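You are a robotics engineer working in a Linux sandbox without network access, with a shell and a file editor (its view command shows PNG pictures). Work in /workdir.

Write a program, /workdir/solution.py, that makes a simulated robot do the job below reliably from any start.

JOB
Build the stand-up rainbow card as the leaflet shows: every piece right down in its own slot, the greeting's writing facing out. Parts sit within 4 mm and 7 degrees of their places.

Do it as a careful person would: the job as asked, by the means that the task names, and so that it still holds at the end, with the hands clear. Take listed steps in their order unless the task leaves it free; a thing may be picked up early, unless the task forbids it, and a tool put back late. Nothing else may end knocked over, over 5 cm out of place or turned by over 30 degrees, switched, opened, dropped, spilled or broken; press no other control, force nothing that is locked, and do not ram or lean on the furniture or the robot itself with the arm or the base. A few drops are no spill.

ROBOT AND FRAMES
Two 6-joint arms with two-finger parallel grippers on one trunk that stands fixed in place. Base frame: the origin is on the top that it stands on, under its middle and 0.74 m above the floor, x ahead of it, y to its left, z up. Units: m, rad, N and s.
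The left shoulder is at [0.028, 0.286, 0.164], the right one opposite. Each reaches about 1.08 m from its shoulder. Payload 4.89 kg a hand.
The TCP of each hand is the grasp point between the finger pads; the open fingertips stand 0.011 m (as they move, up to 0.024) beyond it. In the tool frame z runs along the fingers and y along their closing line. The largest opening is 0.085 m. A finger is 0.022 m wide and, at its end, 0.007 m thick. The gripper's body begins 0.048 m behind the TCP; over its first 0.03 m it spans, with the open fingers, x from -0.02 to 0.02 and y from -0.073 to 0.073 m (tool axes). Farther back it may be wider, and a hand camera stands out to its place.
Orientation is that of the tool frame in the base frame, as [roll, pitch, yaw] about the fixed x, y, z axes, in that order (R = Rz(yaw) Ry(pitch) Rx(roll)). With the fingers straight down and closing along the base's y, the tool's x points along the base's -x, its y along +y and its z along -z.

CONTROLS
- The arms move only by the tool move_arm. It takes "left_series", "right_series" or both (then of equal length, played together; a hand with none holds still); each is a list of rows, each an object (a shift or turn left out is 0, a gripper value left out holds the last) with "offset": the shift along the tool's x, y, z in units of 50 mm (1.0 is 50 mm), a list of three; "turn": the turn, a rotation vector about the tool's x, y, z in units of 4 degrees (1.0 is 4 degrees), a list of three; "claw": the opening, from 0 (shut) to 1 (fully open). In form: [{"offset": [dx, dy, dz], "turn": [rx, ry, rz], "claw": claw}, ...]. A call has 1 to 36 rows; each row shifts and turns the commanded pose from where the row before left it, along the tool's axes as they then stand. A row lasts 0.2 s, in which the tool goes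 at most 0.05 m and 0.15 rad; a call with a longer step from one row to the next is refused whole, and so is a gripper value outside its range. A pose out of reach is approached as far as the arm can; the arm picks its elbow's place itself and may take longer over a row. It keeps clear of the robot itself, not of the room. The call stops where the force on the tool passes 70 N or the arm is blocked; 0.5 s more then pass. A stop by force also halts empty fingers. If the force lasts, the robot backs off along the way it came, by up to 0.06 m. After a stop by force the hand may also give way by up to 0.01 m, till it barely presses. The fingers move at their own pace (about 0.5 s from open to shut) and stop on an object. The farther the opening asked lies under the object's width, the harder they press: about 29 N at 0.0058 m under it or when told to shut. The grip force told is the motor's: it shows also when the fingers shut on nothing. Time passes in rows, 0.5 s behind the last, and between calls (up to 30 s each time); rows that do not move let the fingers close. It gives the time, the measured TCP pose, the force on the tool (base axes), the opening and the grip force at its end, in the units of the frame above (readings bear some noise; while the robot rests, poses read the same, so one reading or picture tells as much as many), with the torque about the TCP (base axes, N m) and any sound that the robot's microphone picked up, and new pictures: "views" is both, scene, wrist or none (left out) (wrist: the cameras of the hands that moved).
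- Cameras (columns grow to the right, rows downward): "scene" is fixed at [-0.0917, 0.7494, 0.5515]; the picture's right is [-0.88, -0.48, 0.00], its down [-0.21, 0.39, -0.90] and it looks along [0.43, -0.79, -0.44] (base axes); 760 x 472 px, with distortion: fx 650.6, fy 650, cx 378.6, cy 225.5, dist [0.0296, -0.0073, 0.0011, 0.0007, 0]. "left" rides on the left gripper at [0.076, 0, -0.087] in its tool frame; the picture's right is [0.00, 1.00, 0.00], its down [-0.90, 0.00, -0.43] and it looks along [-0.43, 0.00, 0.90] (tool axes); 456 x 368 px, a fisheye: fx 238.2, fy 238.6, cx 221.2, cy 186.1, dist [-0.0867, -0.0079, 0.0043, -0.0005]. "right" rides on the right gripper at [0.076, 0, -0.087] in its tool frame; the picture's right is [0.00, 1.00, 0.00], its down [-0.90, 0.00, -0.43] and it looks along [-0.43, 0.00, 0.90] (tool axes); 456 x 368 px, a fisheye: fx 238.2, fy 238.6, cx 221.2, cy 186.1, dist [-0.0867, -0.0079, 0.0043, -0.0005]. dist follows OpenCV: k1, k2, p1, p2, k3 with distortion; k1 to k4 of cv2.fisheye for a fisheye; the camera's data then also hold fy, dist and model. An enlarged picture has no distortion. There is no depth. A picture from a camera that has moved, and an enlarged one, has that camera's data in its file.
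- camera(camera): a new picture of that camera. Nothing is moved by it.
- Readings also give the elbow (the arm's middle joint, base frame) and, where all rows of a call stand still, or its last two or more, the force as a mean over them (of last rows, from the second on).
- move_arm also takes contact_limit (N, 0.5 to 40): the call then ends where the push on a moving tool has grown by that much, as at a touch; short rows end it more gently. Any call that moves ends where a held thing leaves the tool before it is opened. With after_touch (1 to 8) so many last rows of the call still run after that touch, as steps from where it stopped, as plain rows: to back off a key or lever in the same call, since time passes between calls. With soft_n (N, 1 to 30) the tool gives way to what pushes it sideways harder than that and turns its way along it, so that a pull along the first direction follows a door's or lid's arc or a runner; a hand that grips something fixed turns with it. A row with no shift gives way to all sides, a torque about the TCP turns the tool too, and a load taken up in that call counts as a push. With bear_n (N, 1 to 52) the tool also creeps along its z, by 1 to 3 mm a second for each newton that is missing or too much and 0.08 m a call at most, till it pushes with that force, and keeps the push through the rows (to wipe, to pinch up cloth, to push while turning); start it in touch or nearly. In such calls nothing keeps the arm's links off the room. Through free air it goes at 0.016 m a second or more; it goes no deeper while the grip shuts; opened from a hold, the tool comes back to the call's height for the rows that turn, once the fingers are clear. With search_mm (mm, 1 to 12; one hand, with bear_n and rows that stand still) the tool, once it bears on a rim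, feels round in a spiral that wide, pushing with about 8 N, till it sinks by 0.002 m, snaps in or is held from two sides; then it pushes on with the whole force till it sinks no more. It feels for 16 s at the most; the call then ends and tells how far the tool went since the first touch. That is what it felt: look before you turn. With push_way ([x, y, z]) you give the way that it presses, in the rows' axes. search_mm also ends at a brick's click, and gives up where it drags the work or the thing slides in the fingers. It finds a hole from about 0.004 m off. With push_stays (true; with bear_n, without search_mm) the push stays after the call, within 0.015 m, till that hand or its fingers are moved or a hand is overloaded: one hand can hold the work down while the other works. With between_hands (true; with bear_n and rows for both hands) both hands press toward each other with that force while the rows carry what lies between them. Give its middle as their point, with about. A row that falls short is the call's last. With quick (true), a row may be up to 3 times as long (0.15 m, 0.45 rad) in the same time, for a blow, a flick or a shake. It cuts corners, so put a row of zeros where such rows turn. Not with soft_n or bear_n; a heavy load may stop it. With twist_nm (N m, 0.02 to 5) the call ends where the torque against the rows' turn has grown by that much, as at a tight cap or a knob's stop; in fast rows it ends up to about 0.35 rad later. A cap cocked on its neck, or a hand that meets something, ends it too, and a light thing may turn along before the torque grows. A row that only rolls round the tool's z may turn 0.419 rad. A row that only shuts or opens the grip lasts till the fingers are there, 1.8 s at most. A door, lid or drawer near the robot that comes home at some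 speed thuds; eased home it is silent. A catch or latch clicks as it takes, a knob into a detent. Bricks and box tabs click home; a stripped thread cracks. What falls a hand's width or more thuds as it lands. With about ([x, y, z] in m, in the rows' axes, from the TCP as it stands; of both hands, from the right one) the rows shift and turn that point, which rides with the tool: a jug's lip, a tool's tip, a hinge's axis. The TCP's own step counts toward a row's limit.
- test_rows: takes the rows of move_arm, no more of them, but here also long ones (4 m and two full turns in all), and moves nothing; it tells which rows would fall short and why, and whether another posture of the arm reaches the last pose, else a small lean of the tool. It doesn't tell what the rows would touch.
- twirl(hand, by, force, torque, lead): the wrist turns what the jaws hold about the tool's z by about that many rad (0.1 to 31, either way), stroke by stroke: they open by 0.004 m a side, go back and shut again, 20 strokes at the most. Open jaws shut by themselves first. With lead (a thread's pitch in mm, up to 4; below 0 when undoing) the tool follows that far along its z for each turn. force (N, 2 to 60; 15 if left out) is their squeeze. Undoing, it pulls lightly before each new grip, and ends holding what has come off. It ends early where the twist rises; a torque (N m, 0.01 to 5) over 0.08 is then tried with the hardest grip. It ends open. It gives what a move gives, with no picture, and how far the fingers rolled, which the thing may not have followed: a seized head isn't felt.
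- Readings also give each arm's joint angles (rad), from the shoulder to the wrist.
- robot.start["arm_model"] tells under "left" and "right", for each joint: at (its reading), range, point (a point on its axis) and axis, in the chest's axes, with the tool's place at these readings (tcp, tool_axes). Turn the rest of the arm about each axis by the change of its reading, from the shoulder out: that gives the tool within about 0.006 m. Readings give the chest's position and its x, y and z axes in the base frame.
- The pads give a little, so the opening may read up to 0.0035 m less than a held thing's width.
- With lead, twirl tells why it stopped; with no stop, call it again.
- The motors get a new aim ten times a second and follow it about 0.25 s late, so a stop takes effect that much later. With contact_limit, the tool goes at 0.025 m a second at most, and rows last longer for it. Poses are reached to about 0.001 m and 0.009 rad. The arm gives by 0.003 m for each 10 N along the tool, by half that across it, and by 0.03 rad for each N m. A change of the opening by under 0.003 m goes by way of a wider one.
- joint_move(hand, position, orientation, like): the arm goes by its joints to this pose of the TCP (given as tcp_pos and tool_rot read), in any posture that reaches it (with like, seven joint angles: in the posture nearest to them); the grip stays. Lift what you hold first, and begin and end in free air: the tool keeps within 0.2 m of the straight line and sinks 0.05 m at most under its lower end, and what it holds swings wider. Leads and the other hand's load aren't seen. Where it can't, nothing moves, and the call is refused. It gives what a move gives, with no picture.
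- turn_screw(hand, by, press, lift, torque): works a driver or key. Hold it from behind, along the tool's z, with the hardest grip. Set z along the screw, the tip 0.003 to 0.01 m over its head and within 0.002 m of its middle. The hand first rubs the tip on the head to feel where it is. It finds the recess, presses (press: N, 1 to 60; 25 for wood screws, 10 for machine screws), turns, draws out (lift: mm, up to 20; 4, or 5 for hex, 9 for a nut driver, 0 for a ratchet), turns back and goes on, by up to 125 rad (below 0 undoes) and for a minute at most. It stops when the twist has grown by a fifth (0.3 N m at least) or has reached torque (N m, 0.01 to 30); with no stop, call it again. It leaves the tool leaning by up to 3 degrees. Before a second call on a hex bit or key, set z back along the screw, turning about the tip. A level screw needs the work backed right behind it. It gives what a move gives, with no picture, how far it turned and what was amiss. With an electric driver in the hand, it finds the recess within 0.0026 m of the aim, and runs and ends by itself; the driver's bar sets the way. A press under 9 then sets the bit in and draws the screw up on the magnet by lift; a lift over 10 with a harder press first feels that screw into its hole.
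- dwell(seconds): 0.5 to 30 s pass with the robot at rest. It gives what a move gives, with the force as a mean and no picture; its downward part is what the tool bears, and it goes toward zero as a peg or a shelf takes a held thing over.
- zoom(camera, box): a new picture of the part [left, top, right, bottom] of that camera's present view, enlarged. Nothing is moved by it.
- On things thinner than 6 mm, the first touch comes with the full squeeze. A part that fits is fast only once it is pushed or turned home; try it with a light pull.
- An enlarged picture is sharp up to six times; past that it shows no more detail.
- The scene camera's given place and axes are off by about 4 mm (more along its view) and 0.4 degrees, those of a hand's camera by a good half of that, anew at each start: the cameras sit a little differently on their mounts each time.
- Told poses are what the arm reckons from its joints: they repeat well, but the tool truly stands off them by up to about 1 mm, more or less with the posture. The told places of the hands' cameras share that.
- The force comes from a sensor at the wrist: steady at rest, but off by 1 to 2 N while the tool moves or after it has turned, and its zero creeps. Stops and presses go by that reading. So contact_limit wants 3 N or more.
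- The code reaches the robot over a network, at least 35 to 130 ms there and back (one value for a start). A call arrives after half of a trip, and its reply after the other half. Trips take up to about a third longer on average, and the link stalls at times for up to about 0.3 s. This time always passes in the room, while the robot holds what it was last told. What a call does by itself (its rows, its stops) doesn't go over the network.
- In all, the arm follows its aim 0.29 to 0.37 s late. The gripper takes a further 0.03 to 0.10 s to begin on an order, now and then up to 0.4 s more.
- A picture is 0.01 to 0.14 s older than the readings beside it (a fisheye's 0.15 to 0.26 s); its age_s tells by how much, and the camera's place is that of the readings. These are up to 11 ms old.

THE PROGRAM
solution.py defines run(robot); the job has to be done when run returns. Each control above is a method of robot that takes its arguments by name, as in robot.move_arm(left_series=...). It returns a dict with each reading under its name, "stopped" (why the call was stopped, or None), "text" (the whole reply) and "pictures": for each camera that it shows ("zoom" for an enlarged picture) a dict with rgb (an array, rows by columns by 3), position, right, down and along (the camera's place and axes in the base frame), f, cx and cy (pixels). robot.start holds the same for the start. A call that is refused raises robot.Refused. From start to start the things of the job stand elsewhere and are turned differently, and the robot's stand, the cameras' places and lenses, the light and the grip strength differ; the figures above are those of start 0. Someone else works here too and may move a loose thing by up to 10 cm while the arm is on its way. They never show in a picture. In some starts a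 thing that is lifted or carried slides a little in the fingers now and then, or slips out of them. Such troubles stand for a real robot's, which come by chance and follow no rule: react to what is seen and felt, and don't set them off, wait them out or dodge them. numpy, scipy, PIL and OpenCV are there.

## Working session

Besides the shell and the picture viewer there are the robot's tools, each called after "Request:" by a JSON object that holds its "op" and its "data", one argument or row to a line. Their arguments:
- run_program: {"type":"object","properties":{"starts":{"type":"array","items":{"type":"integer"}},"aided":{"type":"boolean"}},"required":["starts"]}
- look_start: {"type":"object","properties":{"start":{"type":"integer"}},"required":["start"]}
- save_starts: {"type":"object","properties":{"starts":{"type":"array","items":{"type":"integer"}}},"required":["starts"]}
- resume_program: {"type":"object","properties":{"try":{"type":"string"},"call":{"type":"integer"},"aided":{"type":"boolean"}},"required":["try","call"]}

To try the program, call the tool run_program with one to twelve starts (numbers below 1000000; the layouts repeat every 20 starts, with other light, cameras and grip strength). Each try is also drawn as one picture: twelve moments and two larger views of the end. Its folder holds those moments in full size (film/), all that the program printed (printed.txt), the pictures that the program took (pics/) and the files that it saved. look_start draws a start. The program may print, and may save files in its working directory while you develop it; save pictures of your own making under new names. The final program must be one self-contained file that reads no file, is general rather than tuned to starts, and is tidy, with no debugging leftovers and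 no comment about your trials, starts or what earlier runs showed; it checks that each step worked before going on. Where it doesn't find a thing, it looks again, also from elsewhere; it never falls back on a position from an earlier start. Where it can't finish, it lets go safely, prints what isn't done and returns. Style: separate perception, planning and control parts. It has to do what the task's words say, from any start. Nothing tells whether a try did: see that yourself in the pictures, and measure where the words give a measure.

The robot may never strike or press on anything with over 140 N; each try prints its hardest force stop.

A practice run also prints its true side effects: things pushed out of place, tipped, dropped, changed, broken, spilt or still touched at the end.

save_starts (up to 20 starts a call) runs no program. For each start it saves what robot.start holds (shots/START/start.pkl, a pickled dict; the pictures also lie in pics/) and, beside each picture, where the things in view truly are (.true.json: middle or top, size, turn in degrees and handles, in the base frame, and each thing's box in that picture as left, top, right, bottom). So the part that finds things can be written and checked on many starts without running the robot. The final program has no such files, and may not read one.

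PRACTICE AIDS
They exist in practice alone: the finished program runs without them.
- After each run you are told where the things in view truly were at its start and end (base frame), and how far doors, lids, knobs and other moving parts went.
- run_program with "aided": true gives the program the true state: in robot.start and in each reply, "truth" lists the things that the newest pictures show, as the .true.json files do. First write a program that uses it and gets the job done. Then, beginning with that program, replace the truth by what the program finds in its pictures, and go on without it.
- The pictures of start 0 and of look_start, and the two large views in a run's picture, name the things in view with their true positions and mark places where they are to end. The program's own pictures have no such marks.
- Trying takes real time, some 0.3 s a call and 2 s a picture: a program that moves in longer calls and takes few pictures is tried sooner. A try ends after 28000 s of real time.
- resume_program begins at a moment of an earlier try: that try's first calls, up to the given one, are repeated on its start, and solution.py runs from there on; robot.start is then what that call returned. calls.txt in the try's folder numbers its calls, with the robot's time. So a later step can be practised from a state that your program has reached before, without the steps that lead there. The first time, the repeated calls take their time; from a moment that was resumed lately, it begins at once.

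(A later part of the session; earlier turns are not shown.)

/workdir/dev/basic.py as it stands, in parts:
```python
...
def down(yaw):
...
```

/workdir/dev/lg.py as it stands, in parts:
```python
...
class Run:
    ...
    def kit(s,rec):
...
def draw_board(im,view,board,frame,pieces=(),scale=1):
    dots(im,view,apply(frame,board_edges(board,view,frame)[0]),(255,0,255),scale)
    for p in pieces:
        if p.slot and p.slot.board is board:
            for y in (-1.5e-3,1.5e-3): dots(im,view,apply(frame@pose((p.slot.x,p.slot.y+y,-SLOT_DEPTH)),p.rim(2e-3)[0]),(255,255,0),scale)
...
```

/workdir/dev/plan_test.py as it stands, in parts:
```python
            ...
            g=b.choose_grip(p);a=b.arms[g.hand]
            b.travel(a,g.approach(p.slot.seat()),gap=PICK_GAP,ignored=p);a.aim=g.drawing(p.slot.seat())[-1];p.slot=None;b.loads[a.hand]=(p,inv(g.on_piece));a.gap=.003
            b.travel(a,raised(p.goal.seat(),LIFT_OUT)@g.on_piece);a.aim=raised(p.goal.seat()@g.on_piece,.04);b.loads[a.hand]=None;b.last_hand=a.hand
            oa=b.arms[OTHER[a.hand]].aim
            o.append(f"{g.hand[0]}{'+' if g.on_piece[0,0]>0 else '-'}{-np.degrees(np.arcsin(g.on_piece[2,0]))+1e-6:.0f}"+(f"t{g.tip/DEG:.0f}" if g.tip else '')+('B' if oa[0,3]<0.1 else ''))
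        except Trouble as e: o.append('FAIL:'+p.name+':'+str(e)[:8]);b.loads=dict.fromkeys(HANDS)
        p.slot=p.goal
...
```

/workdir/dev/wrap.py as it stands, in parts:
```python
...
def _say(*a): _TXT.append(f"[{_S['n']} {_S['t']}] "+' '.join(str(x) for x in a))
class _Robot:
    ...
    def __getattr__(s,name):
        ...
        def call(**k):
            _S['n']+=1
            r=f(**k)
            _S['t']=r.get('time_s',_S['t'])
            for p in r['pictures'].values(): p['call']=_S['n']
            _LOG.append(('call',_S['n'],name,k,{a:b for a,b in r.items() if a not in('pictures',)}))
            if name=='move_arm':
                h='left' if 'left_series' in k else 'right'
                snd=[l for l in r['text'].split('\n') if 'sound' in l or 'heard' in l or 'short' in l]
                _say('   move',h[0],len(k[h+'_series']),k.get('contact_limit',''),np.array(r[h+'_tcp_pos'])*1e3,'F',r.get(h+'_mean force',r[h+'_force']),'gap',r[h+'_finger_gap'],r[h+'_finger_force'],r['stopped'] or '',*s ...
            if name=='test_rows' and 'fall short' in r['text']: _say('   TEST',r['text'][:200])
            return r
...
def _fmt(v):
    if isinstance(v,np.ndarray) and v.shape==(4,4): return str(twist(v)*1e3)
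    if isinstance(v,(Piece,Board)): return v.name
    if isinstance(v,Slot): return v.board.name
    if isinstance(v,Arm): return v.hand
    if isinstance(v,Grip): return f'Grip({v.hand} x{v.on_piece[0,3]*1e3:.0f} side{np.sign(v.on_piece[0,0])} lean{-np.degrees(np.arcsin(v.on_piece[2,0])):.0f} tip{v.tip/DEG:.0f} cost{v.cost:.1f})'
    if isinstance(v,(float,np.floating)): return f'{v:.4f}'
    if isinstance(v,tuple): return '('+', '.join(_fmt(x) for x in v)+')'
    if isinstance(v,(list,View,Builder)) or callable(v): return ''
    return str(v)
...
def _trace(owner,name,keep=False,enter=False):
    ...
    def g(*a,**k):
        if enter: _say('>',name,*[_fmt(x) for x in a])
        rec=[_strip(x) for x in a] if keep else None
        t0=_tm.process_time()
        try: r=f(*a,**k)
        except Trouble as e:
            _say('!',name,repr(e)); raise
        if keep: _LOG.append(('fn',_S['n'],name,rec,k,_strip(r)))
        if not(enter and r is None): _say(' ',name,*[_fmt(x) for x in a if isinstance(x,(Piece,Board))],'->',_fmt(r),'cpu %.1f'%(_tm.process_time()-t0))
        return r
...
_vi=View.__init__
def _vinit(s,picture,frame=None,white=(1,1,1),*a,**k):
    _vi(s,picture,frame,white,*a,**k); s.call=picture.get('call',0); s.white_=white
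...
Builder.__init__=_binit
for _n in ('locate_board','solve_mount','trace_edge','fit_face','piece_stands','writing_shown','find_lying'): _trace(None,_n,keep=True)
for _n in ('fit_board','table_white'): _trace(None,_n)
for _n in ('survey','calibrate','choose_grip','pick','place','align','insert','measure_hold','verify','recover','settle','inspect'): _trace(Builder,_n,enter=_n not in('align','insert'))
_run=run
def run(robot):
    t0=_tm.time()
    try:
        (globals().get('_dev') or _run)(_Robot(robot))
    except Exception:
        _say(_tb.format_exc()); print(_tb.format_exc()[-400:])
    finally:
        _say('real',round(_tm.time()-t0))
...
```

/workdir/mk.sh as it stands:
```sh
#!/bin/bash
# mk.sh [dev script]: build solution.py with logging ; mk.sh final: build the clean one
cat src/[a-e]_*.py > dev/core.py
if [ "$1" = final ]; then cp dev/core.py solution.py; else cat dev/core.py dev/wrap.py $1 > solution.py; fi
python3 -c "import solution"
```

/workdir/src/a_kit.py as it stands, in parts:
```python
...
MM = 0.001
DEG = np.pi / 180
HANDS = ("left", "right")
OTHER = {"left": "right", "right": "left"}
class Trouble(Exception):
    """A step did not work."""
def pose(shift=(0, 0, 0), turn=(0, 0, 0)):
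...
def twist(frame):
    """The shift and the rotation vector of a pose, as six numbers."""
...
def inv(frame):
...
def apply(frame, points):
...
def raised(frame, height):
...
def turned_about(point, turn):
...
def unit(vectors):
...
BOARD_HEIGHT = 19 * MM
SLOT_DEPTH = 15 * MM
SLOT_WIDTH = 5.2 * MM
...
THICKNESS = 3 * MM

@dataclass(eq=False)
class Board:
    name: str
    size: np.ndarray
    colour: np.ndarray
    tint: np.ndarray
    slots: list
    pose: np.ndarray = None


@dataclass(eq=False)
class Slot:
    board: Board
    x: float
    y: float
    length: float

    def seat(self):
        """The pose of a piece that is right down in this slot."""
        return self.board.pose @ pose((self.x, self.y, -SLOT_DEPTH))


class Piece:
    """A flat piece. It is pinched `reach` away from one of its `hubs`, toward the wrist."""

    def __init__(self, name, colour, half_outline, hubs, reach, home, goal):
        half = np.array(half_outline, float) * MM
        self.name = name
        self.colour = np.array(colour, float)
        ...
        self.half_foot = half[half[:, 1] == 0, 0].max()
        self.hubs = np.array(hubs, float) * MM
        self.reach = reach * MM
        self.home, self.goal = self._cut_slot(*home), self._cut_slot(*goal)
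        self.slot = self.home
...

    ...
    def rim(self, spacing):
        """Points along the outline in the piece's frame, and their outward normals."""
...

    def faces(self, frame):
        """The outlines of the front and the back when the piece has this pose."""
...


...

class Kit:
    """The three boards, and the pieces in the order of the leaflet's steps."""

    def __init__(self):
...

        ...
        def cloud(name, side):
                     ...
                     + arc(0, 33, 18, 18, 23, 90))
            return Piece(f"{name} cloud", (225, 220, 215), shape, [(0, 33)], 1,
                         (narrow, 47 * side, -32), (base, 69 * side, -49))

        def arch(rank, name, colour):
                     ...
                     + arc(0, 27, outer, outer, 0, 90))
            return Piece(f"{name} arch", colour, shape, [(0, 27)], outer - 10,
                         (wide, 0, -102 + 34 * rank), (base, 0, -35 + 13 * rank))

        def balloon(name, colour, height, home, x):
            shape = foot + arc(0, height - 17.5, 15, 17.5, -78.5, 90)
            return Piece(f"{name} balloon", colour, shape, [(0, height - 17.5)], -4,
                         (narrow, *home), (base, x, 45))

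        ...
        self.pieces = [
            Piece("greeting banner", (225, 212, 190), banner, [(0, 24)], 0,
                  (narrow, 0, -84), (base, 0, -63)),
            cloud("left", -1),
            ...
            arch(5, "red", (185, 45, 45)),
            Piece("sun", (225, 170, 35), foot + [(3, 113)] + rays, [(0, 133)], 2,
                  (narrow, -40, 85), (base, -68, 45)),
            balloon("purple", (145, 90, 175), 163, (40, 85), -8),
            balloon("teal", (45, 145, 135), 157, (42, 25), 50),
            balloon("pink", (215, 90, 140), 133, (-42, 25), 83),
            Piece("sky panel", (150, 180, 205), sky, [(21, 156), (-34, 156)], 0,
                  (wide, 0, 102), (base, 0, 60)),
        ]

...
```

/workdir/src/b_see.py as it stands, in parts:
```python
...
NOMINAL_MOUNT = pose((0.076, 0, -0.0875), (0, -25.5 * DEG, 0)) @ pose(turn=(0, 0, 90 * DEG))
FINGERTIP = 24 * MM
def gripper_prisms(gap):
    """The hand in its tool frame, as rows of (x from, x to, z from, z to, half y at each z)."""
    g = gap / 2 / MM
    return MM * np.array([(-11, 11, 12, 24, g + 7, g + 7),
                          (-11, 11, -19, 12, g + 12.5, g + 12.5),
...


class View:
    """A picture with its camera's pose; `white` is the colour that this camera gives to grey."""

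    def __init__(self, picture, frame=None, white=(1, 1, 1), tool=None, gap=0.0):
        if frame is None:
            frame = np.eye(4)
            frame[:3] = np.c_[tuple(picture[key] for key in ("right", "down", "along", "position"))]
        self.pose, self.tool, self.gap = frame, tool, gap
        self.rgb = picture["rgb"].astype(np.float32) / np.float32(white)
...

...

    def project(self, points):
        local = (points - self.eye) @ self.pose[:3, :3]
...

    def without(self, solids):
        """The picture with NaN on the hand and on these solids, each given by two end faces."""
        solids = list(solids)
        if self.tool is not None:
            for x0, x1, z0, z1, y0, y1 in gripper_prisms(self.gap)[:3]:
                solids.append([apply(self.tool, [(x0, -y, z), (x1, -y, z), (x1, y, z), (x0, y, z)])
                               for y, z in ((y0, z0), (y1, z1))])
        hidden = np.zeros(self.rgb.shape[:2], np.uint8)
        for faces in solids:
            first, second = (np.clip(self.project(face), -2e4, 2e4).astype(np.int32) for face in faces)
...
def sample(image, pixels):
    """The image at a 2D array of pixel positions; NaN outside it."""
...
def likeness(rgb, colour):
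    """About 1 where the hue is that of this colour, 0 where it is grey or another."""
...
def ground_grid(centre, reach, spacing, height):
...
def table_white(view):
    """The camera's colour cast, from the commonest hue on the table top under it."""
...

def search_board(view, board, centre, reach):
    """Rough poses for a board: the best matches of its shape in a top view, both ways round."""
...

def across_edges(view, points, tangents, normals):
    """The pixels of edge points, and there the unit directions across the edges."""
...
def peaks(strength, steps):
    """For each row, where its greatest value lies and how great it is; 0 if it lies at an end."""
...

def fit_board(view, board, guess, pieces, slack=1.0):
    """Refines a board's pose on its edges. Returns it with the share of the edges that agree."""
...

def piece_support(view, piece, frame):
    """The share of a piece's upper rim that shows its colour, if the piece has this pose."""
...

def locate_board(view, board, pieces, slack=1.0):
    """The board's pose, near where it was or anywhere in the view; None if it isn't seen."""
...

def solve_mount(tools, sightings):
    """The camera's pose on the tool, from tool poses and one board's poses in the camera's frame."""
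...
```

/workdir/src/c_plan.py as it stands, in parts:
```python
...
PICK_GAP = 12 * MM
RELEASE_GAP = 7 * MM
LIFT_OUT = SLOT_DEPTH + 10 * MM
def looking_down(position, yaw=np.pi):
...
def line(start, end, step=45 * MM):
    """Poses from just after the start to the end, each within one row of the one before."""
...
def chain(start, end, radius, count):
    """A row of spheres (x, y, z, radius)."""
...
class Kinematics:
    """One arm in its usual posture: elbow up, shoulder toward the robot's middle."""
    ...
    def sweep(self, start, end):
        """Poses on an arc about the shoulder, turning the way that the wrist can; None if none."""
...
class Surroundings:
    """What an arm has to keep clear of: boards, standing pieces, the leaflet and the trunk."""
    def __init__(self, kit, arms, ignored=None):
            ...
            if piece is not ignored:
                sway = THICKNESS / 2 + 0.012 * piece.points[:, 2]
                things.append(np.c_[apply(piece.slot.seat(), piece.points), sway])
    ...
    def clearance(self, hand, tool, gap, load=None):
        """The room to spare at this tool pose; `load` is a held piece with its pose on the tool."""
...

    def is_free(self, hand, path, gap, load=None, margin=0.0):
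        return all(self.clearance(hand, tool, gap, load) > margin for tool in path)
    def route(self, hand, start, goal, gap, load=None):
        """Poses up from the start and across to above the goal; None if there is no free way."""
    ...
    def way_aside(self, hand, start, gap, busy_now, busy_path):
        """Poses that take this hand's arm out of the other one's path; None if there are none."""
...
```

View /workdir/pics/sheet.png

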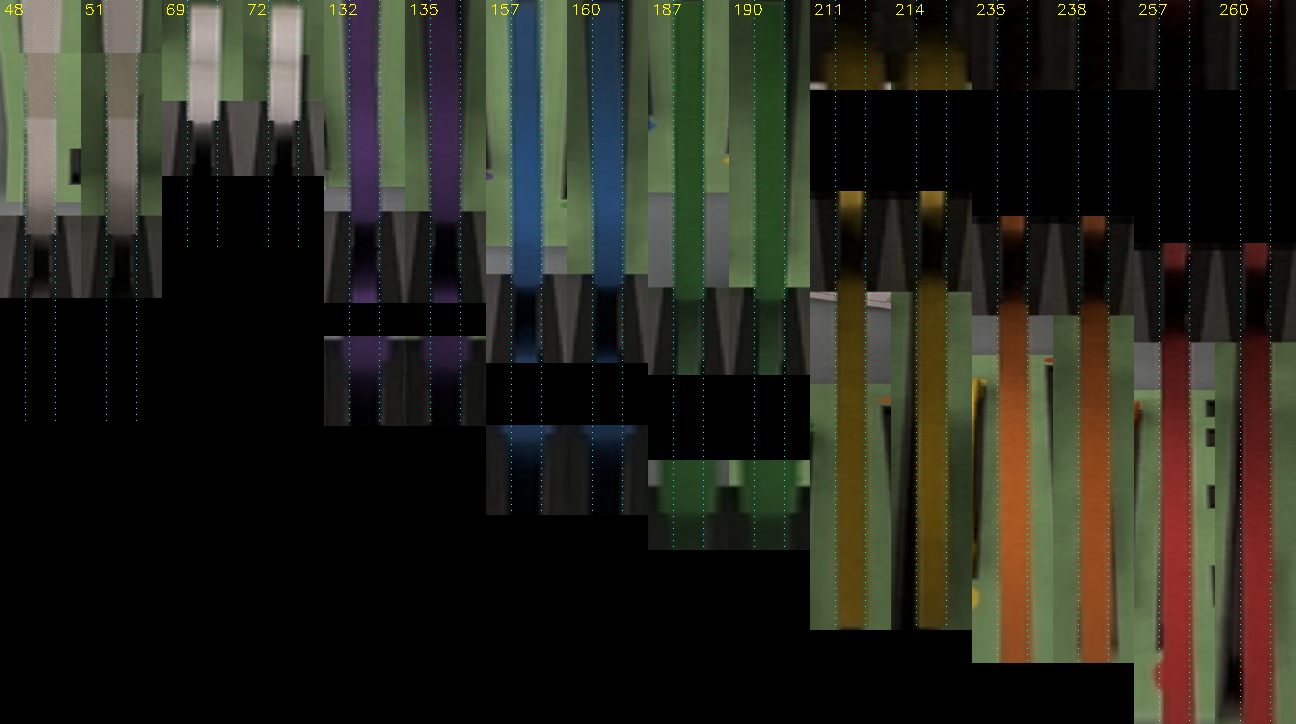

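```bash
cd /workdir && python3 - <<'E'
p='src/a_kit.py';s=open(p).read()
def rep(a,b):
    global s
    assert a in s,a
    s=s.replace(a,b)
rep('''    """A flat piece. It is pinched `reach` away from one of its `hubs`, toward the wrist."""

    def __init__(self, name, colour, half_outline, hubs, reach, home, goal):''','''    """A flat piece. `pinches` are places (x, z) for the fingertips, each with the hand's lean."""

    def __init__(self, name, colour, half_outline, pinches, home, goal):''')
rep('''        self.hubs = np.array(hubs, float) * MM
        self.reach = reach * MM
''','''        self.pinches = np.array(pinches, float) * (MM, MM, DEG)
''')
rep('''class Kit:''','''def fan(x, z, reach):
    """Pinches that point at (x, z) from several sides and end `reach` short of it."""
    return [(x + reach * np.sin(lean * DEG), z + reach * np.cos(lean * DEG), lean)
            for lean in (0, 15, -15, 25, -25)]


class Kit:''')
rep('''shape, [(0, 33)], 1,
                         (narrow, 47 * side, -32)''','''shape, fan(0, 33, 0),
                         (narrow, 47 * side, -32.8)''')
rep('''            return Piece(f"{name} arch", colour, shape, [(0, 27)], outer - 10,
''','''            legs = [(side * (outer - inset), z, side * lean) for side in (1, -1)
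                    for inset, z, lean in ((6, 38, 33), (8, 42, 40), (10, 46, 50))]
            return Piece(f"{name} arch", colour, shape, fan(0, 27, outer - 14) + legs,
''')
rep("shape, [(0, height - 17.5)], -4,","shape, fan(0, height - 17.5, -4),")
rep('''banner, [(0, 24)], 0,
                  (narrow, 0, -84)''','''banner, fan(0, 24, 0),
                  (narrow, 0, -85)''')
rep('''rays, [(0, 133)], 2,
                  (narrow, -40, 85)''','''rays, fan(0, 133, -2),
                  (narrow, -40, 84.2)''')
rep("(40, 85)","(40, 84.2)");rep("(42, 25)","(42, 24.2)");rep("(-42, 25)","(-42, 24.2)")
rep("[(21, 156), (-34, 156)], 0,","fan(21, 152, 0) + fan(-34, 152, 0),")
rep('''    def faces(self, frame):''','''    def silhouette(self, eye, spacing):
        """Points, tangents and outward directions of the edges that bound the piece for this eye."""
        points, normals = self.rim(spacing)
        rim_shown = np.sum((eye - points) * normals, axis=1) > 0
        edges = []
        for side in (-1, 1):
            face = np.array([0, side, 0])
            keep = rim_shown != (eye @ face > THICKNESS / 2)
            edges.append(np.array([points + face * THICKNESS / 2, np.cross(normals, face), normals + face])[:, keep])
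        return np.hstack(edges)

    def faces(self, frame):''')
rep('''    def seat(self):
        """The pose of a piece that is right down in this slot."""
        return self.board.pose @ pose((self.x, self.y, -SLOT_DEPTH))''','''    def seat(self, board_pose=None):
        """The pose of a piece that is right down in this slot."""
        return (self.board.pose if board_pose is None else board_pose) @ pose((self.x, self.y, -SLOT_DEPTH))''')
rep('''    pose: np.ndarray = None

''','''    pose: np.ndarray = None

    def faces(self, frame):
        """The corners of the top and of the underside when the board has this pose."""
        corners = self.size / 2 * np.array([(1, 1), (-1, 1), (-1, -1), (1, -1)])
        return [apply(frame, np.insert(corners, 2, z, axis=1)) for z in (0, -BOARD_HEIGHT)]

''')
open(p,'w').write(s)

p='src/b_see.py';s=open(p).read()
rep("(-11, 11, 12, 24, g + 7, g + 7)","(-11, 11, 12, 24, g + 6.5, g + 6.5)")
a=s.index('def search_board');b=s.index('def across_edges')
s=s[:a]+'''def search_board(view, board, centre, reach, known=()):
    """The places where a board's shape fits a top view best, each as rough poses four ways round."""
    spacing, border = 2.5 * MM, 15 * MM
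    radius = np.linalg.norm(board.size / 2 + border)
    grid = ground_grid(centre, reach + radius, spacing, BOARD_HEIGHT)
    seen = sample(view.without(other.faces(other.pose) for other in known), view.project(grid))
    top_view = np.nan_to_num(likeness(seen, board.colour), nan=0.2).astype(np.float32)
    patch = ground_grid((0, 0), round(radius / spacing) * spacing, spacing, 0)
    yaws = np.arange(0, 180, 2) * DEG
    scores = []
    for yaw in yaws:
        beyond = (np.abs(apply(pose(turn=(0, 0, -yaw)), patch)[..., :2]) - board.size / 2).max(axis=-1)
        inside = (beyond < 0) * (0.3 + (beyond > -border))
        outside = (beyond > 0) & (beyond < border)
        template = inside / inside.sum() - outside / outside.sum()
        scores.append(cv2.matchTemplate(top_view, template.astype(np.float32), cv2.TM_CCORR))
    scores = np.array(scores)
    middles = grid[len(patch) // 2:, len(patch) // 2:][:scores.shape[1], :scores.shape[2]]
    for _ in range(2):
        if scores.max() < 0.25:
            return
        _, row, column = np.unravel_index(scores.argmax(), scores.shape)
        near = np.linalg.norm(middles - middles[row, column], axis=-1) < 0.09
        local, guesses = scores[:, near], []
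        for _ in range(2):
            k, place = np.unravel_index(local.argmax(), local.shape)
            guesses += [pose(middles[near][place], (0, 0, yaws[k] - turn)) for turn in (0, np.pi)]
            local[np.cos(2 * (yaws - yaws[k])) > 0] = -1
        yield guesses
        scores[:, near] = 0


def board_edges(board, eye):
    """Points, tangents and normals (away from its colour) of a board's edges that this eye can see."""
    def rectangle(middle, size):
        for axis, sign in itertools.product((0, 1), (1, -1)):
            normal, along = sign * np.eye(3)[axis], np.eye(3)[1 - axis]
            half = size[1 - axis] / 2 - 1.5 * MM
            stations = np.linspace(-half, half, max(3, int(half / (2 * MM))))
            yield middle + normal * size[axis] / 2 + np.outer(stations, along), along, normal

    edges = [(points, along, -normal) for slot in board.slots
             for points, along, normal in rectangle((slot.x, slot.y, 0), (slot.length, SLOT_WIDTH))]
    for points, along, normal in rectangle((0, 0, 0), board.size):
        side_shown = (eye - points[0]) @ normal > 0
        edges.append((points - (0, 0, BOARD_HEIGHT * side_shown), along, normal))
    return np.hstack([np.broadcast_arrays(*edge) for edge in edges])


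'''+s[b:]
a=s.index('def fit_board');b=s.index('def piece_support')
s=s[:a]+'''def fit_edges(view, edges, frame, spans, image, masked, prior):
    """Moves a frame until its edges lie on those of the image, searched within shrinking spans.

    A one-channel image has to fall outward at an edge; a colour image may change in any way.
    Returns the frame, and which of the edge points are visible and which agree with it.
    """
    points, tangents, normals = edges
    for span in spans:
        turn = frame[:3, :3].T
        pixels, across = across_edges(view, apply(frame, points), tangents @ turn, normals @ turn)
        steps = np.arange(-span - 1.5, span + 1.6, 0.5)
        lines = pixels[:, None] + steps[:, None] * across[:, None]
        slope = ndimage.gaussian_filter1d(sample(image, lines), 2.0, axis=1, order=1, mode="nearest")
        fall = -slope if slope.ndim == 2 else np.linalg.norm(slope, axis=2)
        offset, strength = peaks(fall[:, 2:-2], steps[2:-2])
        visible = np.isfinite(sample(masked[..., 0], lines)[:, np.abs(steps) < 2.1]).all(axis=1)
        used = visible & (strength > 0.7)
        agree = np.zeros(len(points), bool)
        if used.sum() < 12:
            break
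        found = (pixels + offset[:, None] * across)[used]

        def errors(moved):
            return np.sum((view.project(apply(moved, points[used])) - found) * across[used], axis=1)

        def residuals(change):
            moved = frame @ pose(change[:3], change[3:])
            error = errors(moved) / (span / 4)
            return np.r_[np.sign(error) * np.sqrt(np.log1p(error ** 2)), prior(moved)]

        change = least_squares(residuals, np.zeros(6), x_scale=1e-3, max_nfev=20).x
        frame = frame @ pose(change[:3], change[3:])
        agree[used] = np.abs(errors(frame)) < 0.6 * span
    return frame, visible, agree


def held_near(guess, centre, spreads):
    """A prior for fit_edges: shifts (mm) and turns (mrad) about a point of the frame stay this small."""
    return lambda frame: twist(pose(-centre) @ inv(guess) @ frame @ pose(centre)) / (MM * np.array(spreads))


def fit_board(view, board, guess, pieces, slack=1.0):
    """Refines a board's pose on its edges. Returns it with the share of the edges that agree."""
    def prior(frame):
        level = np.r_[(frame[2, 3] - BOARD_HEIGHT) / (0.4 * MM), frame[:2, 2] / 0.0006]
        return np.r_[level / slack, twist(inv(guess) @ frame) / np.repeat((0.01, 0.1), 3)]

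    masked = view.without(piece.faces(piece.slot.seat(guess if piece.slot.board is board else None))
                          for piece in pieces
                          if piece.slot and (piece.slot.board is board or piece.slot.board.pose is not None))
    edges = board_edges(board, apply(inv(guess), view.eye))
    pixel = view.pixel_size(guess)
    spans = np.maximum((4, 3, 2, 1.5), np.array([5, 2.5, 1.5, 1]) * MM / pixel)
    frame, visible, agree = fit_edges(view, edges, guess, spans, view.rgb @ board.tint, masked, prior)
    ends = edges[2][:, 0] != 0
    return frame, min(agree[kind].sum() / max(visible[kind].sum(), 25) for kind in (ends, ~ends))


def fit_edge_on(view, piece, frame):
    """Corrects the plane of a held piece, which the camera of its own hand sees as a narrow strip."""
    eye = apply(inv(frame), view.eye)
    edges = piece.silhouette(eye, 1.5 * MM)
    sight_lines = (edges[0] - eye) * (1, 0, 1)
    distance = np.linalg.norm(sight_lines, axis=1)
    covers = cdist(unit(sight_lines), unit(sight_lines)) * distance < MM
    shown = ~(covers & (distance < distance[:, None] - 5 * MM)).any(axis=1)
    pinch = apply(inv(frame) @ view.tool, (0, 0, FINGERTIP - 8 * MM))
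    prior = held_near(frame, pinch, (0.01, 0.15, 0.01, 2, 0.01, 2))
    return fit_edges(view, edges[:, shown], frame, (2.5, 1.5), view.evened(), view.without([]), prior)[0]


def fit_fingers(view, tool):
    """Where the other hand's shut fingers appear, seen from their flat side."""
    side = np.sign(apply(inv(tool), view.eye)[1])
    flanks = [((x, side * (13 if z < 12 else 8), z), (0, 0, 1), (x, 0, 0)) for x in (-11, 11) for z in range(-10, 23)]
    tip = [((x, side * 8, 24), (1, 0, 0), (0, 0, 1)) for x in range(-9, 10)]
    points, tangents, normals = np.array(flanks + tip, float).swapaxes(0, 1)
    spans = np.maximum(1.5, np.array([3.5, 2, 1]) * MM / view.pixel_size(tool))
    prior = held_near(tool, np.zeros(3), (2, 0.01, 2, 0.01, 0.5, 0.01))
    darkness = -view.evened().max(axis=2)
    frame, _, agree = fit_edges(view, (points * MM, tangents, unit(normals)), tool, spans, darkness, view.rgb, prior)
    return frame if agree.mean() > 0.4 else tool


def fit_face_on(view, piece, tool, hold):
    """How a piece sits in the other hand, which shows its face. Returns that and the fit's support."""
    tool = fit_fingers(view, tool)
    guess = tool @ hold
    image, masked = view.evened(), view.without(finger_solids(tool, THICKNESS))
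    edges = piece.silhouette(apply(inv(guess), view.eye), 2 * MM)
    pinch = apply(inv(hold), (0, 0, FINGERTIP - 8 * MM))
    pixel = view.pixel_size(guess)
    slopes = [ndimage.gaussian_filter(image, (0.8 * MM / pixel,) * 2 + (0,), order=order) * MM / pixel + 0 * masked
              for order in ((0, 1, 0), (1, 0, 0))]
    shifts = MM * np.array([(x, 0, z) for x in range(-12, 13) for z in range(-12, 13)])
    best_score, frame = -1, guess
    for angle in np.arange(-15, 15.1, 0.5) * DEG:
        turned = guess @ turned_about(pinch, (0, angle, 0))
        points, turn = apply(turned, edges[0][::2]), turned[:3, :3].T
        _, across = across_edges(view, points, edges[1][::2] @ turn, edges[2][::2] @ turn)
        pixels = view.project(points + (shifts @ turn)[:, None])
        slope = sum(sample(slopes[axis], pixels) * across[:, axis, None] for axis in (0, 1))
        scores = np.nansum(np.tanh(np.linalg.norm(slope, axis=2) / 20), axis=1)
        if scores.max() > best_score:
            best_score, frame = scores.max(), turned @ pose(shifts[scores.argmax()])
    spans = np.maximum(1.5, np.array([2.5, 1.5, 1]) * MM / pixel)
    prior = held_near(frame, pinch, (5, 0.3, 5, 0.3, 50, 0.3))
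    frame, visible, agree = fit_edges(view, edges, frame, spans, image, masked, prior)
    change = twist(pose(-pinch) @ inv(guess) @ frame @ pose(pinch))
    slide = pose(change[:3] * (1, 0, 1)) @ turned_about(pinch, change[3:] * (0, 1, 0))
    return hold @ slide, agree.sum() / max(visible.sum(), len(agree) / 2)


'''+s[b:]
a=s.index('def locate_board');b=s.index('def solve_mount')
s=s[:a]+'''def locate_board(view, board, pieces, guesses, slack=1.0):
    """The best fit of a board from rough poses; None unless it and its pieces are plainly seen."""
    best, best_score = None, 0.0
    for guess in guesses:
        frame, _ = fit_board(view, board, guess, pieces, slack)
        frame, support = fit_board(view, board, frame, pieces, slack)
        shown = np.mean([piece_support(view, piece, piece.slot.seat(frame))
                         for piece in pieces if piece.slot and piece.slot.board is board] or [1])
        if support > 0.6 and shown > 0.2 and support + shown > best_score:
            best, best_score = frame, support + shown
    return best


'''+s[b:]
rep('''class View:''','''def finger_solids(tool, gap):
    return [[apply(tool, [(x0, -y, z), (x1, -y, z), (x1, y, z), (x0, y, z)]) for y, z in ((y0, z0), (y1, z1))]
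            for x0, x1, z0, z1, y0, y1 in gripper_prisms(gap)[:3]]


class View:''')
rep('''        solids = list(solids)
        if self.tool is not None:
            for x0, x1, z0, z1, y0, y1 in gripper_prisms(self.gap)[:3]:
                solids.append([apply(self.tool, [(x0, -y, z), (x1, -y, z), (x1, y, z), (x0, y, z)])
                               for y, z in ((y0, z0), (y1, z1))])
        hidden = np.zeros(self.rgb.shape[:2], np.uint8)
        for faces in solids:''','''        hidden = np.zeros(self.rgb.shape[:2], np.uint8)
        for faces in itertools.chain(solids, finger_solids(self.tool, self.gap)):''')
rep('''    """A picture with its camera's pose; `white` is the colour that this camera gives to grey."""

    def __init__(self, picture, frame=None, white=(1, 1, 1), tool=None, gap=0.0):
        if frame is None:
            frame = np.eye(4)
            frame[:3] = np.c_[tuple(picture[key] for key in ("right", "down", "along", "position"))]
''','''    """A hand camera's picture and pose; `white` is the colour that this camera gives to grey."""

    def __init__(self, picture, frame, white, tool, gap):
''')
rep('''    def project(self, points):''','''    def pixel_size(self, frame):
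        return np.linalg.norm(self.eye - frame[:3, 3]) / self.focal[0]

    def evened(self):
        """The picture with its dark parts brightened, so that edges count alike in light and shade."""
        return 16 * np.sqrt(self.rgb + 4)

    def project(self, points):''')
open(p,'w').write(s)

p='src/c_plan.py';s=open(p).read()
rep("0.012 * piece.points","0.008 * piece.points")
a=s.index('@dataclass\nclass Grip')
s=s[:a]+'''@dataclass
class Grip:
    """A way to take a piece: a hand, and the tool's pose in the piece's frame."""
    hand: str
    on_piece: np.ndarray
    cost: float


def grips_for(piece, room, last_hand):
    """The grips that fit both at the piece's slot and at its goal, best first."""
    here, there = piece.slot.seat(), piece.goal.seat()
    near_hand = "left" if here[1, 3] > there[1, 3] else "right"
    grips = []
    for hand, (x, z, lean), yaw in itertools.product(HANDS, piece.pinches, (0, np.pi)):
        on_piece = pose((x, 0, z), (0, lean, 0)) @ looking_down((0, 0, FINGERTIP), yaw)
        spare = room.headroom(hand, there @ on_piece, RELEASE_GAP)
        if spare > 0:
            spare = min(spare, room.headroom(hand, here @ on_piece, PICK_GAP))
        if spare > 0:
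            cost = (lean / (15 * DEG)) ** 2 + (hand != near_hand) + 0.5 * (hand != last_hand)
            grips.append(Grip(hand, on_piece, cost + max(0.0, 2 - spare / (2 * MM))))
    return sorted(grips, key=lambda grip: grip.cost)


'''
rep('''    def is_free(''','''    def headroom(self, hand, tool, gap):
        """The least room to spare on the way straight down to this tool pose."""
        return min(self.clearance(hand, raised(tool, lift), gap) for lift in (0, 0.012, 0.025, 0.045, 0.07))

    def is_free(''')
open(p,'w').write(s)
E
cat > src/d_control.py <<'E'
# ======================================================================================
# Control
# ======================================================================================

FULL_GAP = 85 * MM
MAX_ROWS = 36


class Slipped(Trouble):
    """A held piece has left the fingers."""


def rows_along(start, path):
    rows = []
    for before, after in zip([start] + path, path):
        change = twist(inv(before) @ after)
        rows.append({"offset": (change[:3] / (50 * MM)).tolist(), "turn": (change[3:] / (4 * DEG)).tolist()})
    return rows


class Arm:
    """One hand with its camera.

    `aim` follows the pose that the robot was last told and `tool` is the measured one.
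    `piece` is what the fingers hold and `hold` its pose in the tool's frame.
    """

    def __init__(self, robot, hand):
        self.robot, self.hand = robot, hand
        self.mount, self.white = NOMINAL_MOUNT, np.ones(3)
        self.lens = robot.start["pictures"][hand]
        self.piece, self.hold = None, None
        self._read(robot.start)
        self.aim = self.tool

    @property
    def load(self):
        return self.piece and (self.piece, self.hold)

    def _read(self, reply):
        turn = Rotation.from_euler("xyz", reply[f"{self.hand}_tool_rot"]).as_rotvec()
        self.tool = pose(reply[f"{self.hand}_tcp_pos"], turn)
        self.force = np.array(reply.get(f"{self.hand}_mean force", reply[f"{self.hand}_force"]))
        self.gap = reply[f"{self.hand}_finger_gap"]
        self.stopped = reply["stopped"]

    def _play(self, rows, **options):
        self._read(self.robot.move_arm(**{f"{self.hand}_series": rows}, **options))

    def follow(self, path, gap=None, limit=None, rest=2):
        """Moves through these poses, one a row. False if the robot stopped or fell short."""
        path = list(path) + [path[-1]] * rest
        options = {"contact_limit": limit} if limit else {}
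        for first in range(0, len(path), MAX_ROWS):
            part = path[first:first + MAX_ROWS]
            rows = rows_along(self.aim, part)
            if gap is not None and first == 0:
                rows[0]["claw"] = gap / FULL_GAP
            self._play(rows, **options)
            miss = twist(inv(part[-1]) @ self.tool)
            arrived = not self.stopped and np.linalg.norm(miss[:3]) < 5 * MM and np.linalg.norm(miss[3:]) < 2 * DEG
            self.aim = part[-1] if arrived else self.tool
            if self.piece and self.gap < THICKNESS / 2:
                self.piece = None
                raise Slipped("it slipped out of the fingers")
            if not arrived:
                return False
        return True

    def glide(self, goal, step=45 * MM, **options):
        return self.follow(line(self.aim, goal, step), **options)

    def aim_for(self, goal):
        """The aim that takes the measured pose to this goal."""
        return goal @ inv(self.tool) @ self.aim

    def set_gap(self, gap):
        self._play([{"claw": gap / FULL_GAP}, {}, {}])

    def release(self, gap=RELEASE_GAP):
        self.piece = None
        self.set_gap(gap)

    def can_follow(self, path):
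        stride = len(path) // (MAX_ROWS - 1) + 1
        rows = rows_along(self.aim, path[::-1][::stride][::-1])
        return "fall short" not in self.robot.test_rows(**{f"{self.hand}_series": rows})["text"]

    def _view(self, picture):
        return View(picture, self.tool @ self.mount, self.white, self.tool, self.gap)

    def look_wide(self):
        return self._view(self.robot.camera(camera=self.hand)["pictures"][self.hand])

    def look_at(self, points, margin=0.06):
        """An enlarged, undistorted picture of these points and that angle around them."""
        lens = self._view(self.lens)
        pixels = lens.project(np.reshape(points, (-1, 3)))
        reach = np.array([0.75, 0.68]) * lens.focal
        low = np.clip(pixels.min(axis=0) - margin * lens.focal, lens.centre - reach, lens.centre + reach - 80)
        high = np.clip(pixels.max(axis=0) + margin * lens.focal, low + 80, lens.centre + reach)
        box = [int(round(value)) for value in (*low, *high)]
        return self._view(self.robot.zoom(camera=self.hand, box=box)["pictures"]["zoom"])


E
cat > src/e_job.py <<'E'
# ======================================================================================
# The job
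# ======================================================================================

class Builder:
    def __init__(self, robot):
        chest = np.array(robot.start["chest position"])
        self.robot = robot
        self.kit = Kit()
        self.arms = {hand: Arm(robot, hand) for hand in HANDS}
        self.models = {hand: Kinematics(robot.start["arm_model"][hand], chest) for hand in HANDS}
        self.last_hand = "right"

    def room(self, ignored=None):
        return Surroundings(self.kit, self.models, ignored)

    # ---- moving about

    def make_way(self, hand, path):
        """Takes the other arm out of this hand's path. False if it can't go anywhere."""
        other = self.arms[OTHER[hand]]
        aside = self.room().way_aside(other.hand, other.aim, other.gap, self.arms[hand].aim, path)
        return aside is not None and (not aside or other.follow(aside, rest=0))

    def travel(self, arm, goal, gap=None, ignored=None):
        """Goes to above the goal, with the way down to it left free by the other arm."""
        path = self.room(ignored).route(arm.hand, arm.aim, goal, gap or arm.gap, arm.load)
        if path is None or not self.make_way(arm.hand, path + line(path[-1], goal)):
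            raise Trouble("there is no free way")
        if not arm.follow(path, gap=gap, rest=3):
            raise Trouble(f"the arm did not arrive ({arm.stopped})")

    # ---- finding things

    def find(self, arm, wide_view, board, centre, reach, slack=1.0):
        """Searches for a board and checks each likely place in an enlarged picture."""
        known = [other for other in self.kit.boards if other is not board and other.pose is not None]
        for guesses in search_board(wide_view, board, centre, reach, known):
            view = arm.look_at([board.faces(guess) for guess in guesses], margin=0.12)
            closer = next(search_board(view, board, guesses[0][:2, 3], 0.05, known), [])
            frame = locate_board(view, board, self.kit.pieces, guesses + closer, slack)
            if frame is not None:
                board.pose = frame
                return True
        return False

    def survey(self):
        """Finds the three boards from high up, looking again from other places if need be."""
        for arm in self.arms.values():
            arm.glide(raised(arm.aim, 0.42 - arm.aim[2, 3]), gap=PICK_GAP, rest=0)
        for x, y in ((0.40, 0.22), (0.48, 0.15), (0.42, 0.40)):
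            for arm in sorted(self.arms.values(), key=lambda arm: self.models[arm.hand].side * arm.aim[1, 3]):
                model = self.models[arm.hand]
                spot = looking_down((x, model.side * y, 0.42))
                arm.follow(model.sweep(arm.aim, spot) or line(arm.aim, spot), rest=3)
            for arm in self.arms.values():
                view = arm.look_wide()
                cast = table_white(view)
                arm.white, view.rgb = arm.white * cast, view.rgb / np.float32(cast)
                for board in self.kit.boards:
                    if board.pose is None:
                        self.find(arm, view, board, (0.3, view.eye[1]), 0.3, slack=6)
            if all(board.pose is not None for board in self.kit.boards):
                return
        raise Trouble("not found: " + ", ".join(board.name for board in self.kit.boards if board.pose is None))

    def sight(self, arm, board, slack=1.0):
        """Looks at a board where it was. Returns the view, or None if the board doesn't show there."""
        view = arm.look_at(board.faces(board.pose))
        for _ in range(2):
            frame, support = fit_board(view, board, board.pose, self.kit.pieces, slack)
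        if support < 0.6:
            return None
        board.pose = frame
        return view

    def find_again(self, arm, board, slack=1.0):
        """Searches for a board that has been moved, from ever higher up."""
        for height in (0.0, 0.30, 0.45):
            if height > arm.aim[2, 3]:
                arm.glide(raised(arm.aim, height - arm.aim[2, 3]), rest=3)
            if self.find(arm, arm.look_wide(), board, board.pose[:2, 3], 0.15, slack):
                return
        raise Trouble(f"the {board.name} is not seen")

    def come_to(self, arm, board, goal, slack=1.0, **options):
        """Travels to goal(), a pose over the board, anew if the board turns out to have moved.

        Returns the last view of the board.
        """
        for attempt in range(5):
            expected = goal()
            self.travel(arm, expected, **options)
            view = self.sight(arm, board, slack)
            if view is None:
                self.find_again(arm, board, slack)
                continue
            if arm.piece:
                arm.hold = inv(arm.tool) @ fit_edge_on(view, arm.piece, arm.tool @ arm.hold)
            if np.linalg.norm(goal()[:3, 3] - arm.aim[:3, 3]) < 5 * MM:
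                return view
            above = raised(goal(), max(arm.aim[2, 3] - goal()[2, 3], 0))
            if not arm.follow(line(arm.aim, above) + line(above, goal(), 25 * MM), rest=3):
                raise Trouble(f"the arm did not get down ({arm.stopped})")
            close_view = self.sight(arm, board, slack)
            if close_view or attempt >= 2:
                return close_view or view
        raise Trouble(f"the {board.name} keeps moving")

    def calibrate(self, arm):
        """Finds how the camera sits on the hand, by looking at the base with the wrist turned."""
        base = self.kit.base
        for _ in range(3):
            tools, sightings = [], []
            for height, roll in ((0.22, -120), (0.11, -120), (0.11, 0), (0.22, 0), (0.22, 120), (0.11, 120)):
                spot = self.room().viewpoint(arm.hand, base.pose[:3, 3] + (0, 0, height), roll * DEG)
                if spot is None:
                    continue
                direct = self.models[arm.hand].sweep(arm.aim, spot)
                if not (tools and direct and self.room().is_free(arm.hand, direct, arm.gap, margin=10 * MM)):
                    self.travel(arm, spot)
                    direct = line(arm.aim, spot)
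                arm.follow(direct, rest=3)
                view = self.sight(arm, base, slack=20)
                if view is None:
                    self.find_again(arm, base, slack=20)
                    break
                tools.append(view.tool)
                sightings.append(inv(view.pose) @ base.pose)
            if len(tools) >= 4:
                mount, misfit = solve_mount(tools, sightings)
                if misfit < 6:
                    arm.mount, base.pose = mount, tools[-1] @ mount @ sightings[-1] if view else base.pose
                    return
        raise Trouble(f"the {arm.hand} camera's place could not be measured")

    def measure_hold(self, arm):
        """Shows the held piece's face to the other hand's camera, to learn how it sits in the fingers."""
        watcher, side = self.arms[OTHER[arm.hand]], self.models[arm.hand].side
        for yaw in sorted((0, np.pi), key=lambda yaw: -np.cos(yaw) * arm.aim[0, 0]):
            self.travel(arm, looking_down((0.36, side * 0.08, 0.42), yaw))
            self.travel(watcher, pose((0.36, -side * 0.08, 0.43), (side * 64 * DEG, 0, 0))
                        @ looking_down((0, 0, 0), -side * np.pi / 2))
            fingers = apply(arm.tool, [(0, 0, -15 * MM)])
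            view = watcher.look_at(np.vstack([*arm.piece.faces(arm.tool @ arm.hold), fingers]), margin=0.1)
            hold, support = fit_face_on(view, arm.piece, arm.tool, arm.hold)
            if support > 0.5:
                arm.hold = hold
                return
        raise Trouble("its place in the fingers could not be measured")

    # ---- one piece

    def choose_grip(self, piece):
        room = self.room(ignored=piece)
        for grip in grips_for(piece, room, self.last_hand):
            arm = self.arms[grip.hand]
            taken, placed = piece.slot.seat() @ grip.on_piece, piece.goal.seat() @ grip.on_piece
            fetch = room.route(arm.hand, arm.aim, taken, PICK_GAP)
            carry = fetch and room.route(arm.hand, taken, placed, THICKNESS, (piece, inv(grip.on_piece)))
            if not carry:
                continue
            fetch += line(fetch[-1], taken)
            whole = fetch + carry + line(carry[-1], placed)
            if self.make_way(arm.hand, whole) and arm.can_follow(fetch) and arm.can_follow(whole):
                return grip
        raise Trouble("no hand can take it there")

    def pick(self, piece):
        """Draws a piece out of its slot. Returns the arm that holds it."""
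        grip = self.choose_grip(piece)
        arm, slot = self.arms[grip.hand], piece.slot
        self.last_hand = grip.hand

        def pinch():
            return slot.seat() @ grip.on_piece

        clear = piece.height + FINGERTIP + 12 * MM - grip.on_piece[2, 3]
        self.come_to(arm, slot.board, lambda: raised(pinch(), clear), gap=PICK_GAP, ignored=piece)
        above = raised(pinch(), clear - 5 * MM)
        if not arm.follow([arm.aim_for(tool) for tool in [above] + line(above, pinch(), 5 * MM)], limit=4):
            raise Trouble("the fingers met something")
        before = arm.tool
        arm.set_gap(0)
        if not THICKNESS / 2 < arm.gap < 2 * THICKNESS:
            arm.release(PICK_GAP)
            raise Trouble("the fingers did not close on it")
        error = twist(inv(pinch()) @ before)
        arm.piece, arm.hold = piece, inv(grip.on_piece @ pose(error[:3] * (1, 0, 1), error[3:] * (0, 1, 0)))
        piece.slot = None
        if not arm.glide(raised(arm.aim, LIFT_OUT), step=4 * MM, limit=8, rest=0):
            raise Trouble("it did not come out of its slot")
        return arm

    def align(self, arm, target):
        """Brings the held piece's foot to the target; the arm takes small steps only from afar."""
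        for attempt in range(6):
            error = twist(inv(target) @ arm.tool @ arm.hold)
            sideways = abs(error[1]) + arm.piece.half_foot * abs(error[5])
            if max(sideways / 0.3, abs(error[0]) / 0.4, abs(error[2]) / 1.0) < MM * (1 + 0.2 * attempt):
                break
            tilt = error[3:5] * (np.abs(error[3:5]) > 0.008)
            gain = 1.0 if attempt == 0 else 0.6
            goal = target @ pose(-gain * error[:3], -gain * np.r_[tilt, error[5]]) @ inv(target) @ arm.aim
            aside = target @ pose((2 * MM, 2 * MM, 4 * MM), (0, 0, 0.02)) @ inv(target) @ goal
            if not arm.follow(line(arm.aim, aside, 5 * MM) + [aside] + line(aside, goal, 3 * MM), limit=3.5):
                return False
        return True

    def insert(self, arm, slot):
        """Lowers the held piece until it bears on something. Returns how far it is from its seat."""
        def remaining():
            return (inv(slot.seat()) @ arm.tool @ arm.hold)[2, 3]

        free = arm.force[2]
        for height, step, limit, bearing in ((13.5, 1.5, 4, 1.8), (10, 1, 8, 2.5), (2, 2.5, 6, 2.5),
                                             (-1.5, 1, 10, 1.0), (-3, 1, 10, 1.0)):
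            arrived = arm.glide(raised(arm.aim, height * MM - remaining()), step=step * MM, limit=limit)
            if not arrived or arm.force[2] - free > bearing:
                break
        return remaining()

    def press_down(self, arm, piece):
        """Presses on a standing piece's top with the shut fingertips. Returns how high it stands."""
        x = 0 if piece.half_foot > 0.85 * piece.half_width or piece.height < 0.17 else piece.pinches[0, 0]
        top = apply(piece.slot.seat(), (x, 0, piece.height))
        corner = np.array([-11 * MM * np.clip(10 * arm.aim[2, 0], -1, 1), 0, FINGERTIP])

        def aim_at(height):
            return pose(top + (0, 0, height) - apply(arm.tool, corner)) @ arm.aim

        arm.glide(aim_at(SLOT_DEPTH + 3 * MM), gap=0.0, step=20 * MM, rest=3)
        for _ in range(2):
            arm.glide(aim_at(2 * MM), step=2 * MM, limit=8)
            arm.glide(aim_at(-1.5 * MM), step=MM, limit=12)
            height = apply(arm.tool, corner)[2] - top[2]
            if height < 1.5 * MM:
                break
        arm.glide(raised(arm.aim, 20 * MM), step=10 * MM)
        return height

    def place(self, arm, slot):
        """Puts the held piece right down into the slot and lets go of it."""
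        piece = arm.piece

        def hover():
            return raised(slot.seat(), LIFT_OUT + 5 * MM) @ inv(arm.hold)

        shifts = [(0, 0), (0, 0), (1, 0), (-1, 0), (0, 0.8), (0, -0.8), (2, 0), (-2, 0)]
        for tries in (2, 2, 6, 8, 8):
            self.come_to(arm, slot.board, hover)
            for x, y in shifts[:tries]:
                aligned = self.align(arm, slot.seat() @ pose((x * MM, y * MM, SLOT_DEPTH + 2.5 * MM)))
                remaining = self.insert(arm, slot) if aligned else np.inf
                if remaining < 7 * MM:
                    return self.let_go(arm, slot, remaining)
                arm.glide(raised(arm.aim, hover()[2, 3] - arm.aim[2, 3]), step=4 * MM, rest=3)
                if remaining > SLOT_DEPTH + 1.5 * MM or self.sight(arm, slot.board) is None:
                    break
            self.measure_hold(arm)
        raise Trouble("it does not go into its slot")

    def let_go(self, arm, slot, remaining):
        """Leaves the piece in the slot, and makes sure that it stands there right down."""
        piece = arm.piece
        clear = piece.height + FINGERTIP + 18 * MM - inv(arm.hold)[2, 3]
        arm.release()
        piece.slot = slot
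        arm.glide(raised(arm.aim, clear), step=10 * MM)
        view = self.sight(arm, slot.board)
        if view:
            piece_support(view, piece, slot.seat())
        if abs(remaining) > 1.2 * MM and self.press_down(arm, piece) > 2 * MM:
            raise Trouble("it is not right down")

    def build(self):
        self.survey()
        for arm in self.arms.values():
            self.calibrate(arm)
        for piece in self.kit.pieces:
            try:
                self.place(self.pick(piece), piece.goal)
            except Slipped as trouble:
                print(piece.name, trouble)
                self.arms[self.last_hand].look_wide()


def run(robot):
    Builder(robot).build()
E
python3 - <<'E'
p='/workdir/dev/wrap.py';s=open(p).read()
s=s.replace(" tip{v.tip/DEG:.0f}","")
s=s.replace("'trace_edge','fit_face',","'fit_board','fit_edge_on','fit_face_on',").replace("('fit_board','table_white')","('table_white','fit_fingers')")
s=s.replace("'verify',","'press_down','let_go','find_again','verify',").replace("not in('align','insert')","not in('align','insert','choose_grip')")
s=s.replace("if not(enter and r is None): _say(","""if name=='fit_edge_on': _say('  edge_on',twist(inv(a[2])@r)*1e3); return r
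        if name=='fit_fingers': _say('  fingers',twist(inv(a[1])@r)*1e3); return r
        if name=='fit_face_on': _say('  face_on',twist(inv(a[3])@r[0])*1e3,r[1]); return r
        if not(enter and r is None): _say(""")
s=s.replace("def _vinit(s,picture,frame=None,white=(1,1,1),*a,**k)","def _vinit(s,picture,frame,white,*a,**k)")
s=s.replace("r['stopped'] or '',*snd)","(r['stopped'] or '').replace('the force on the tool changed by as much as was asked; the commanded pose now lies on the row\\'s line, as far along as the tool got','TOUCH'),*snd)")
s=s.replace("print(_tb.format_exc()[-400:])","print(_tb.format_exc()[-150:])")
open(p,'w').write(s)
p='/workdir/dev/plan_test.py';s=open(p).read()
a=s.index("            b.travel(a,g.approach");b=s.index("            oa=")
s=s[:a]+"""            b.travel(a,p.slot.seat()@g.on_piece,gap=PICK_GAP,ignored=p);a.aim=raised(p.slot.seat()@g.on_piece,LIFT_OUT);p.slot=None;a.piece,a.hold=p,inv(g.on_piece);a.gap=.003
            b.travel(a,raised(p.goal.seat(),LIFT_OUT)@g.on_piece);a.aim=raised(p.goal.seat()@g.on_piece,.04);a.piece=None;b.last_hand=a.hand
"""+s[b:]
s=s.replace("""+(f"t{g.tip/DEG:.0f}" if g.tip else '')""","").replace("b.loads=dict.fromkeys(HANDS)","a.piece=None")
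open(p,'w').write(s)
p='/workdir/dev/lg.py';s=open(p).read()
s=s.replace("board_edges(board,view,frame)[0]","board_edges(board,apply(inv(frame),view.eye))[0]")
open(p,'w').write(s)
E
./mk.sh && python3 dev/plan_test.py $(seq 0 19)
```

```text
0 l+0 r+-25 l+25 r+0 r-0 l+0 l+0 l+0 l--40 r+0 r+0 r+0 r+15 l+0 774 4
1 l+0 l+-25 l--25 r+15 r+0 r+0 r+0 l+0 l+-40 r+0 r+0 r+0 r+15 l+0 818 5
2 r+-15 FAIL:left cloud:no hand  l+25 r+0 r-0 r-0 l+0 l+0 l--40 r+0 r+0 r+0 r+15 l+0 673 5
3 l+0 r+-25 l+25 r+0B r+0B r+0B r-0B l-0 l+-40 r+0 r+0 r-0 r--15 l+0 841 4
4 l+0 l+-25 l+25 l+15 l+15 l+0 l-0 l-0 l--40 r-0 r-0 r-0 r--15 l+0 779 4
5 r+0 r+-25 l+25 r+0 r+0 r+0 l+0 l+0 l--40 r+0 r+0 r+0 r+15 l+0 752 5
6 r+0 r+-25 l--25 r+0 r+0 r+0 l-0 l-0 l--40 r+0 r+0 r+0 r+15 l-0 471 3
7 l+0 r+-25 l-25 l+0 l-0 l-0 l-0 l-0 l--40 r+0 r+0 r+0 r+15 l+0 580 4
8 l+0 r+-25 l+25 l+0 l+0 l+0 l-0 l-0 l+40 r+0 r+0 r+0 l+15B l+0B 550 3
9 l+-25 FAIL:left cloud:no hand  l--25 l+15 l+0 l+0 l+0 l+0 l--40 r+0 r+0 r+0 r+15 l+0 671 4
10 l+0 r+-25 l+-25 r+0 r+0 l-0 l-0 l-0 l-40 r+0 r+0 r+0 r+15 l+0 502 3
11 l+0 r+-25 l+25 r+0 r+0 r+0 l+0 l-0 l+-40 r+0 r+0 r+0 r+15 l+0 806 4
12 l+0 r+-25 l+25 r+0 r+0 r+0 l+0 l-0 l+-40 r+0 r+0 r+0 r+15 l+0 776 4
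13 r+0 r+-25 l--25 r+0 r-0 r+0 l-0 l-0 l--40 r+0 r+0 r+0 r+15 l-0 484 3
14 l+0 FAIL:left cloud:no hand  l+25 l+15 l--15 l+0 l-0 l+0 l--40 r+0 r+0 r+0 r+15 l+0 663 5
15 r+0B r+-25B r-25B r+15B r+0B r+0B r+0B r+0B l+-40 r+0 r+0 r+0 r+15 l+0 497 3
16 l+0 r+-25 l--25 l+15 l+15 l+0 l+0 l+0 l+-40 r+0 r+0 r+0 r+15 l+0 879 5
17 l+0 r+-25 l+25 r+0 r+0 l+0 l+0 l-0 l+-40 r+0 r+0 r+0 r+15 l+0 819 5
18 r+0 r+-25 r--25 r+0 r+0 r-0 l+0 l-0 FAIL:red arch:no hand  r+0 r+0 r+0 r+15 l-0 517 3
19 r+0 r+-25 l+25 r-0 r-0 r-0 l-0 l-0 l+-40 r-0 r-0 r-0 r--15 l+0 747 4
```

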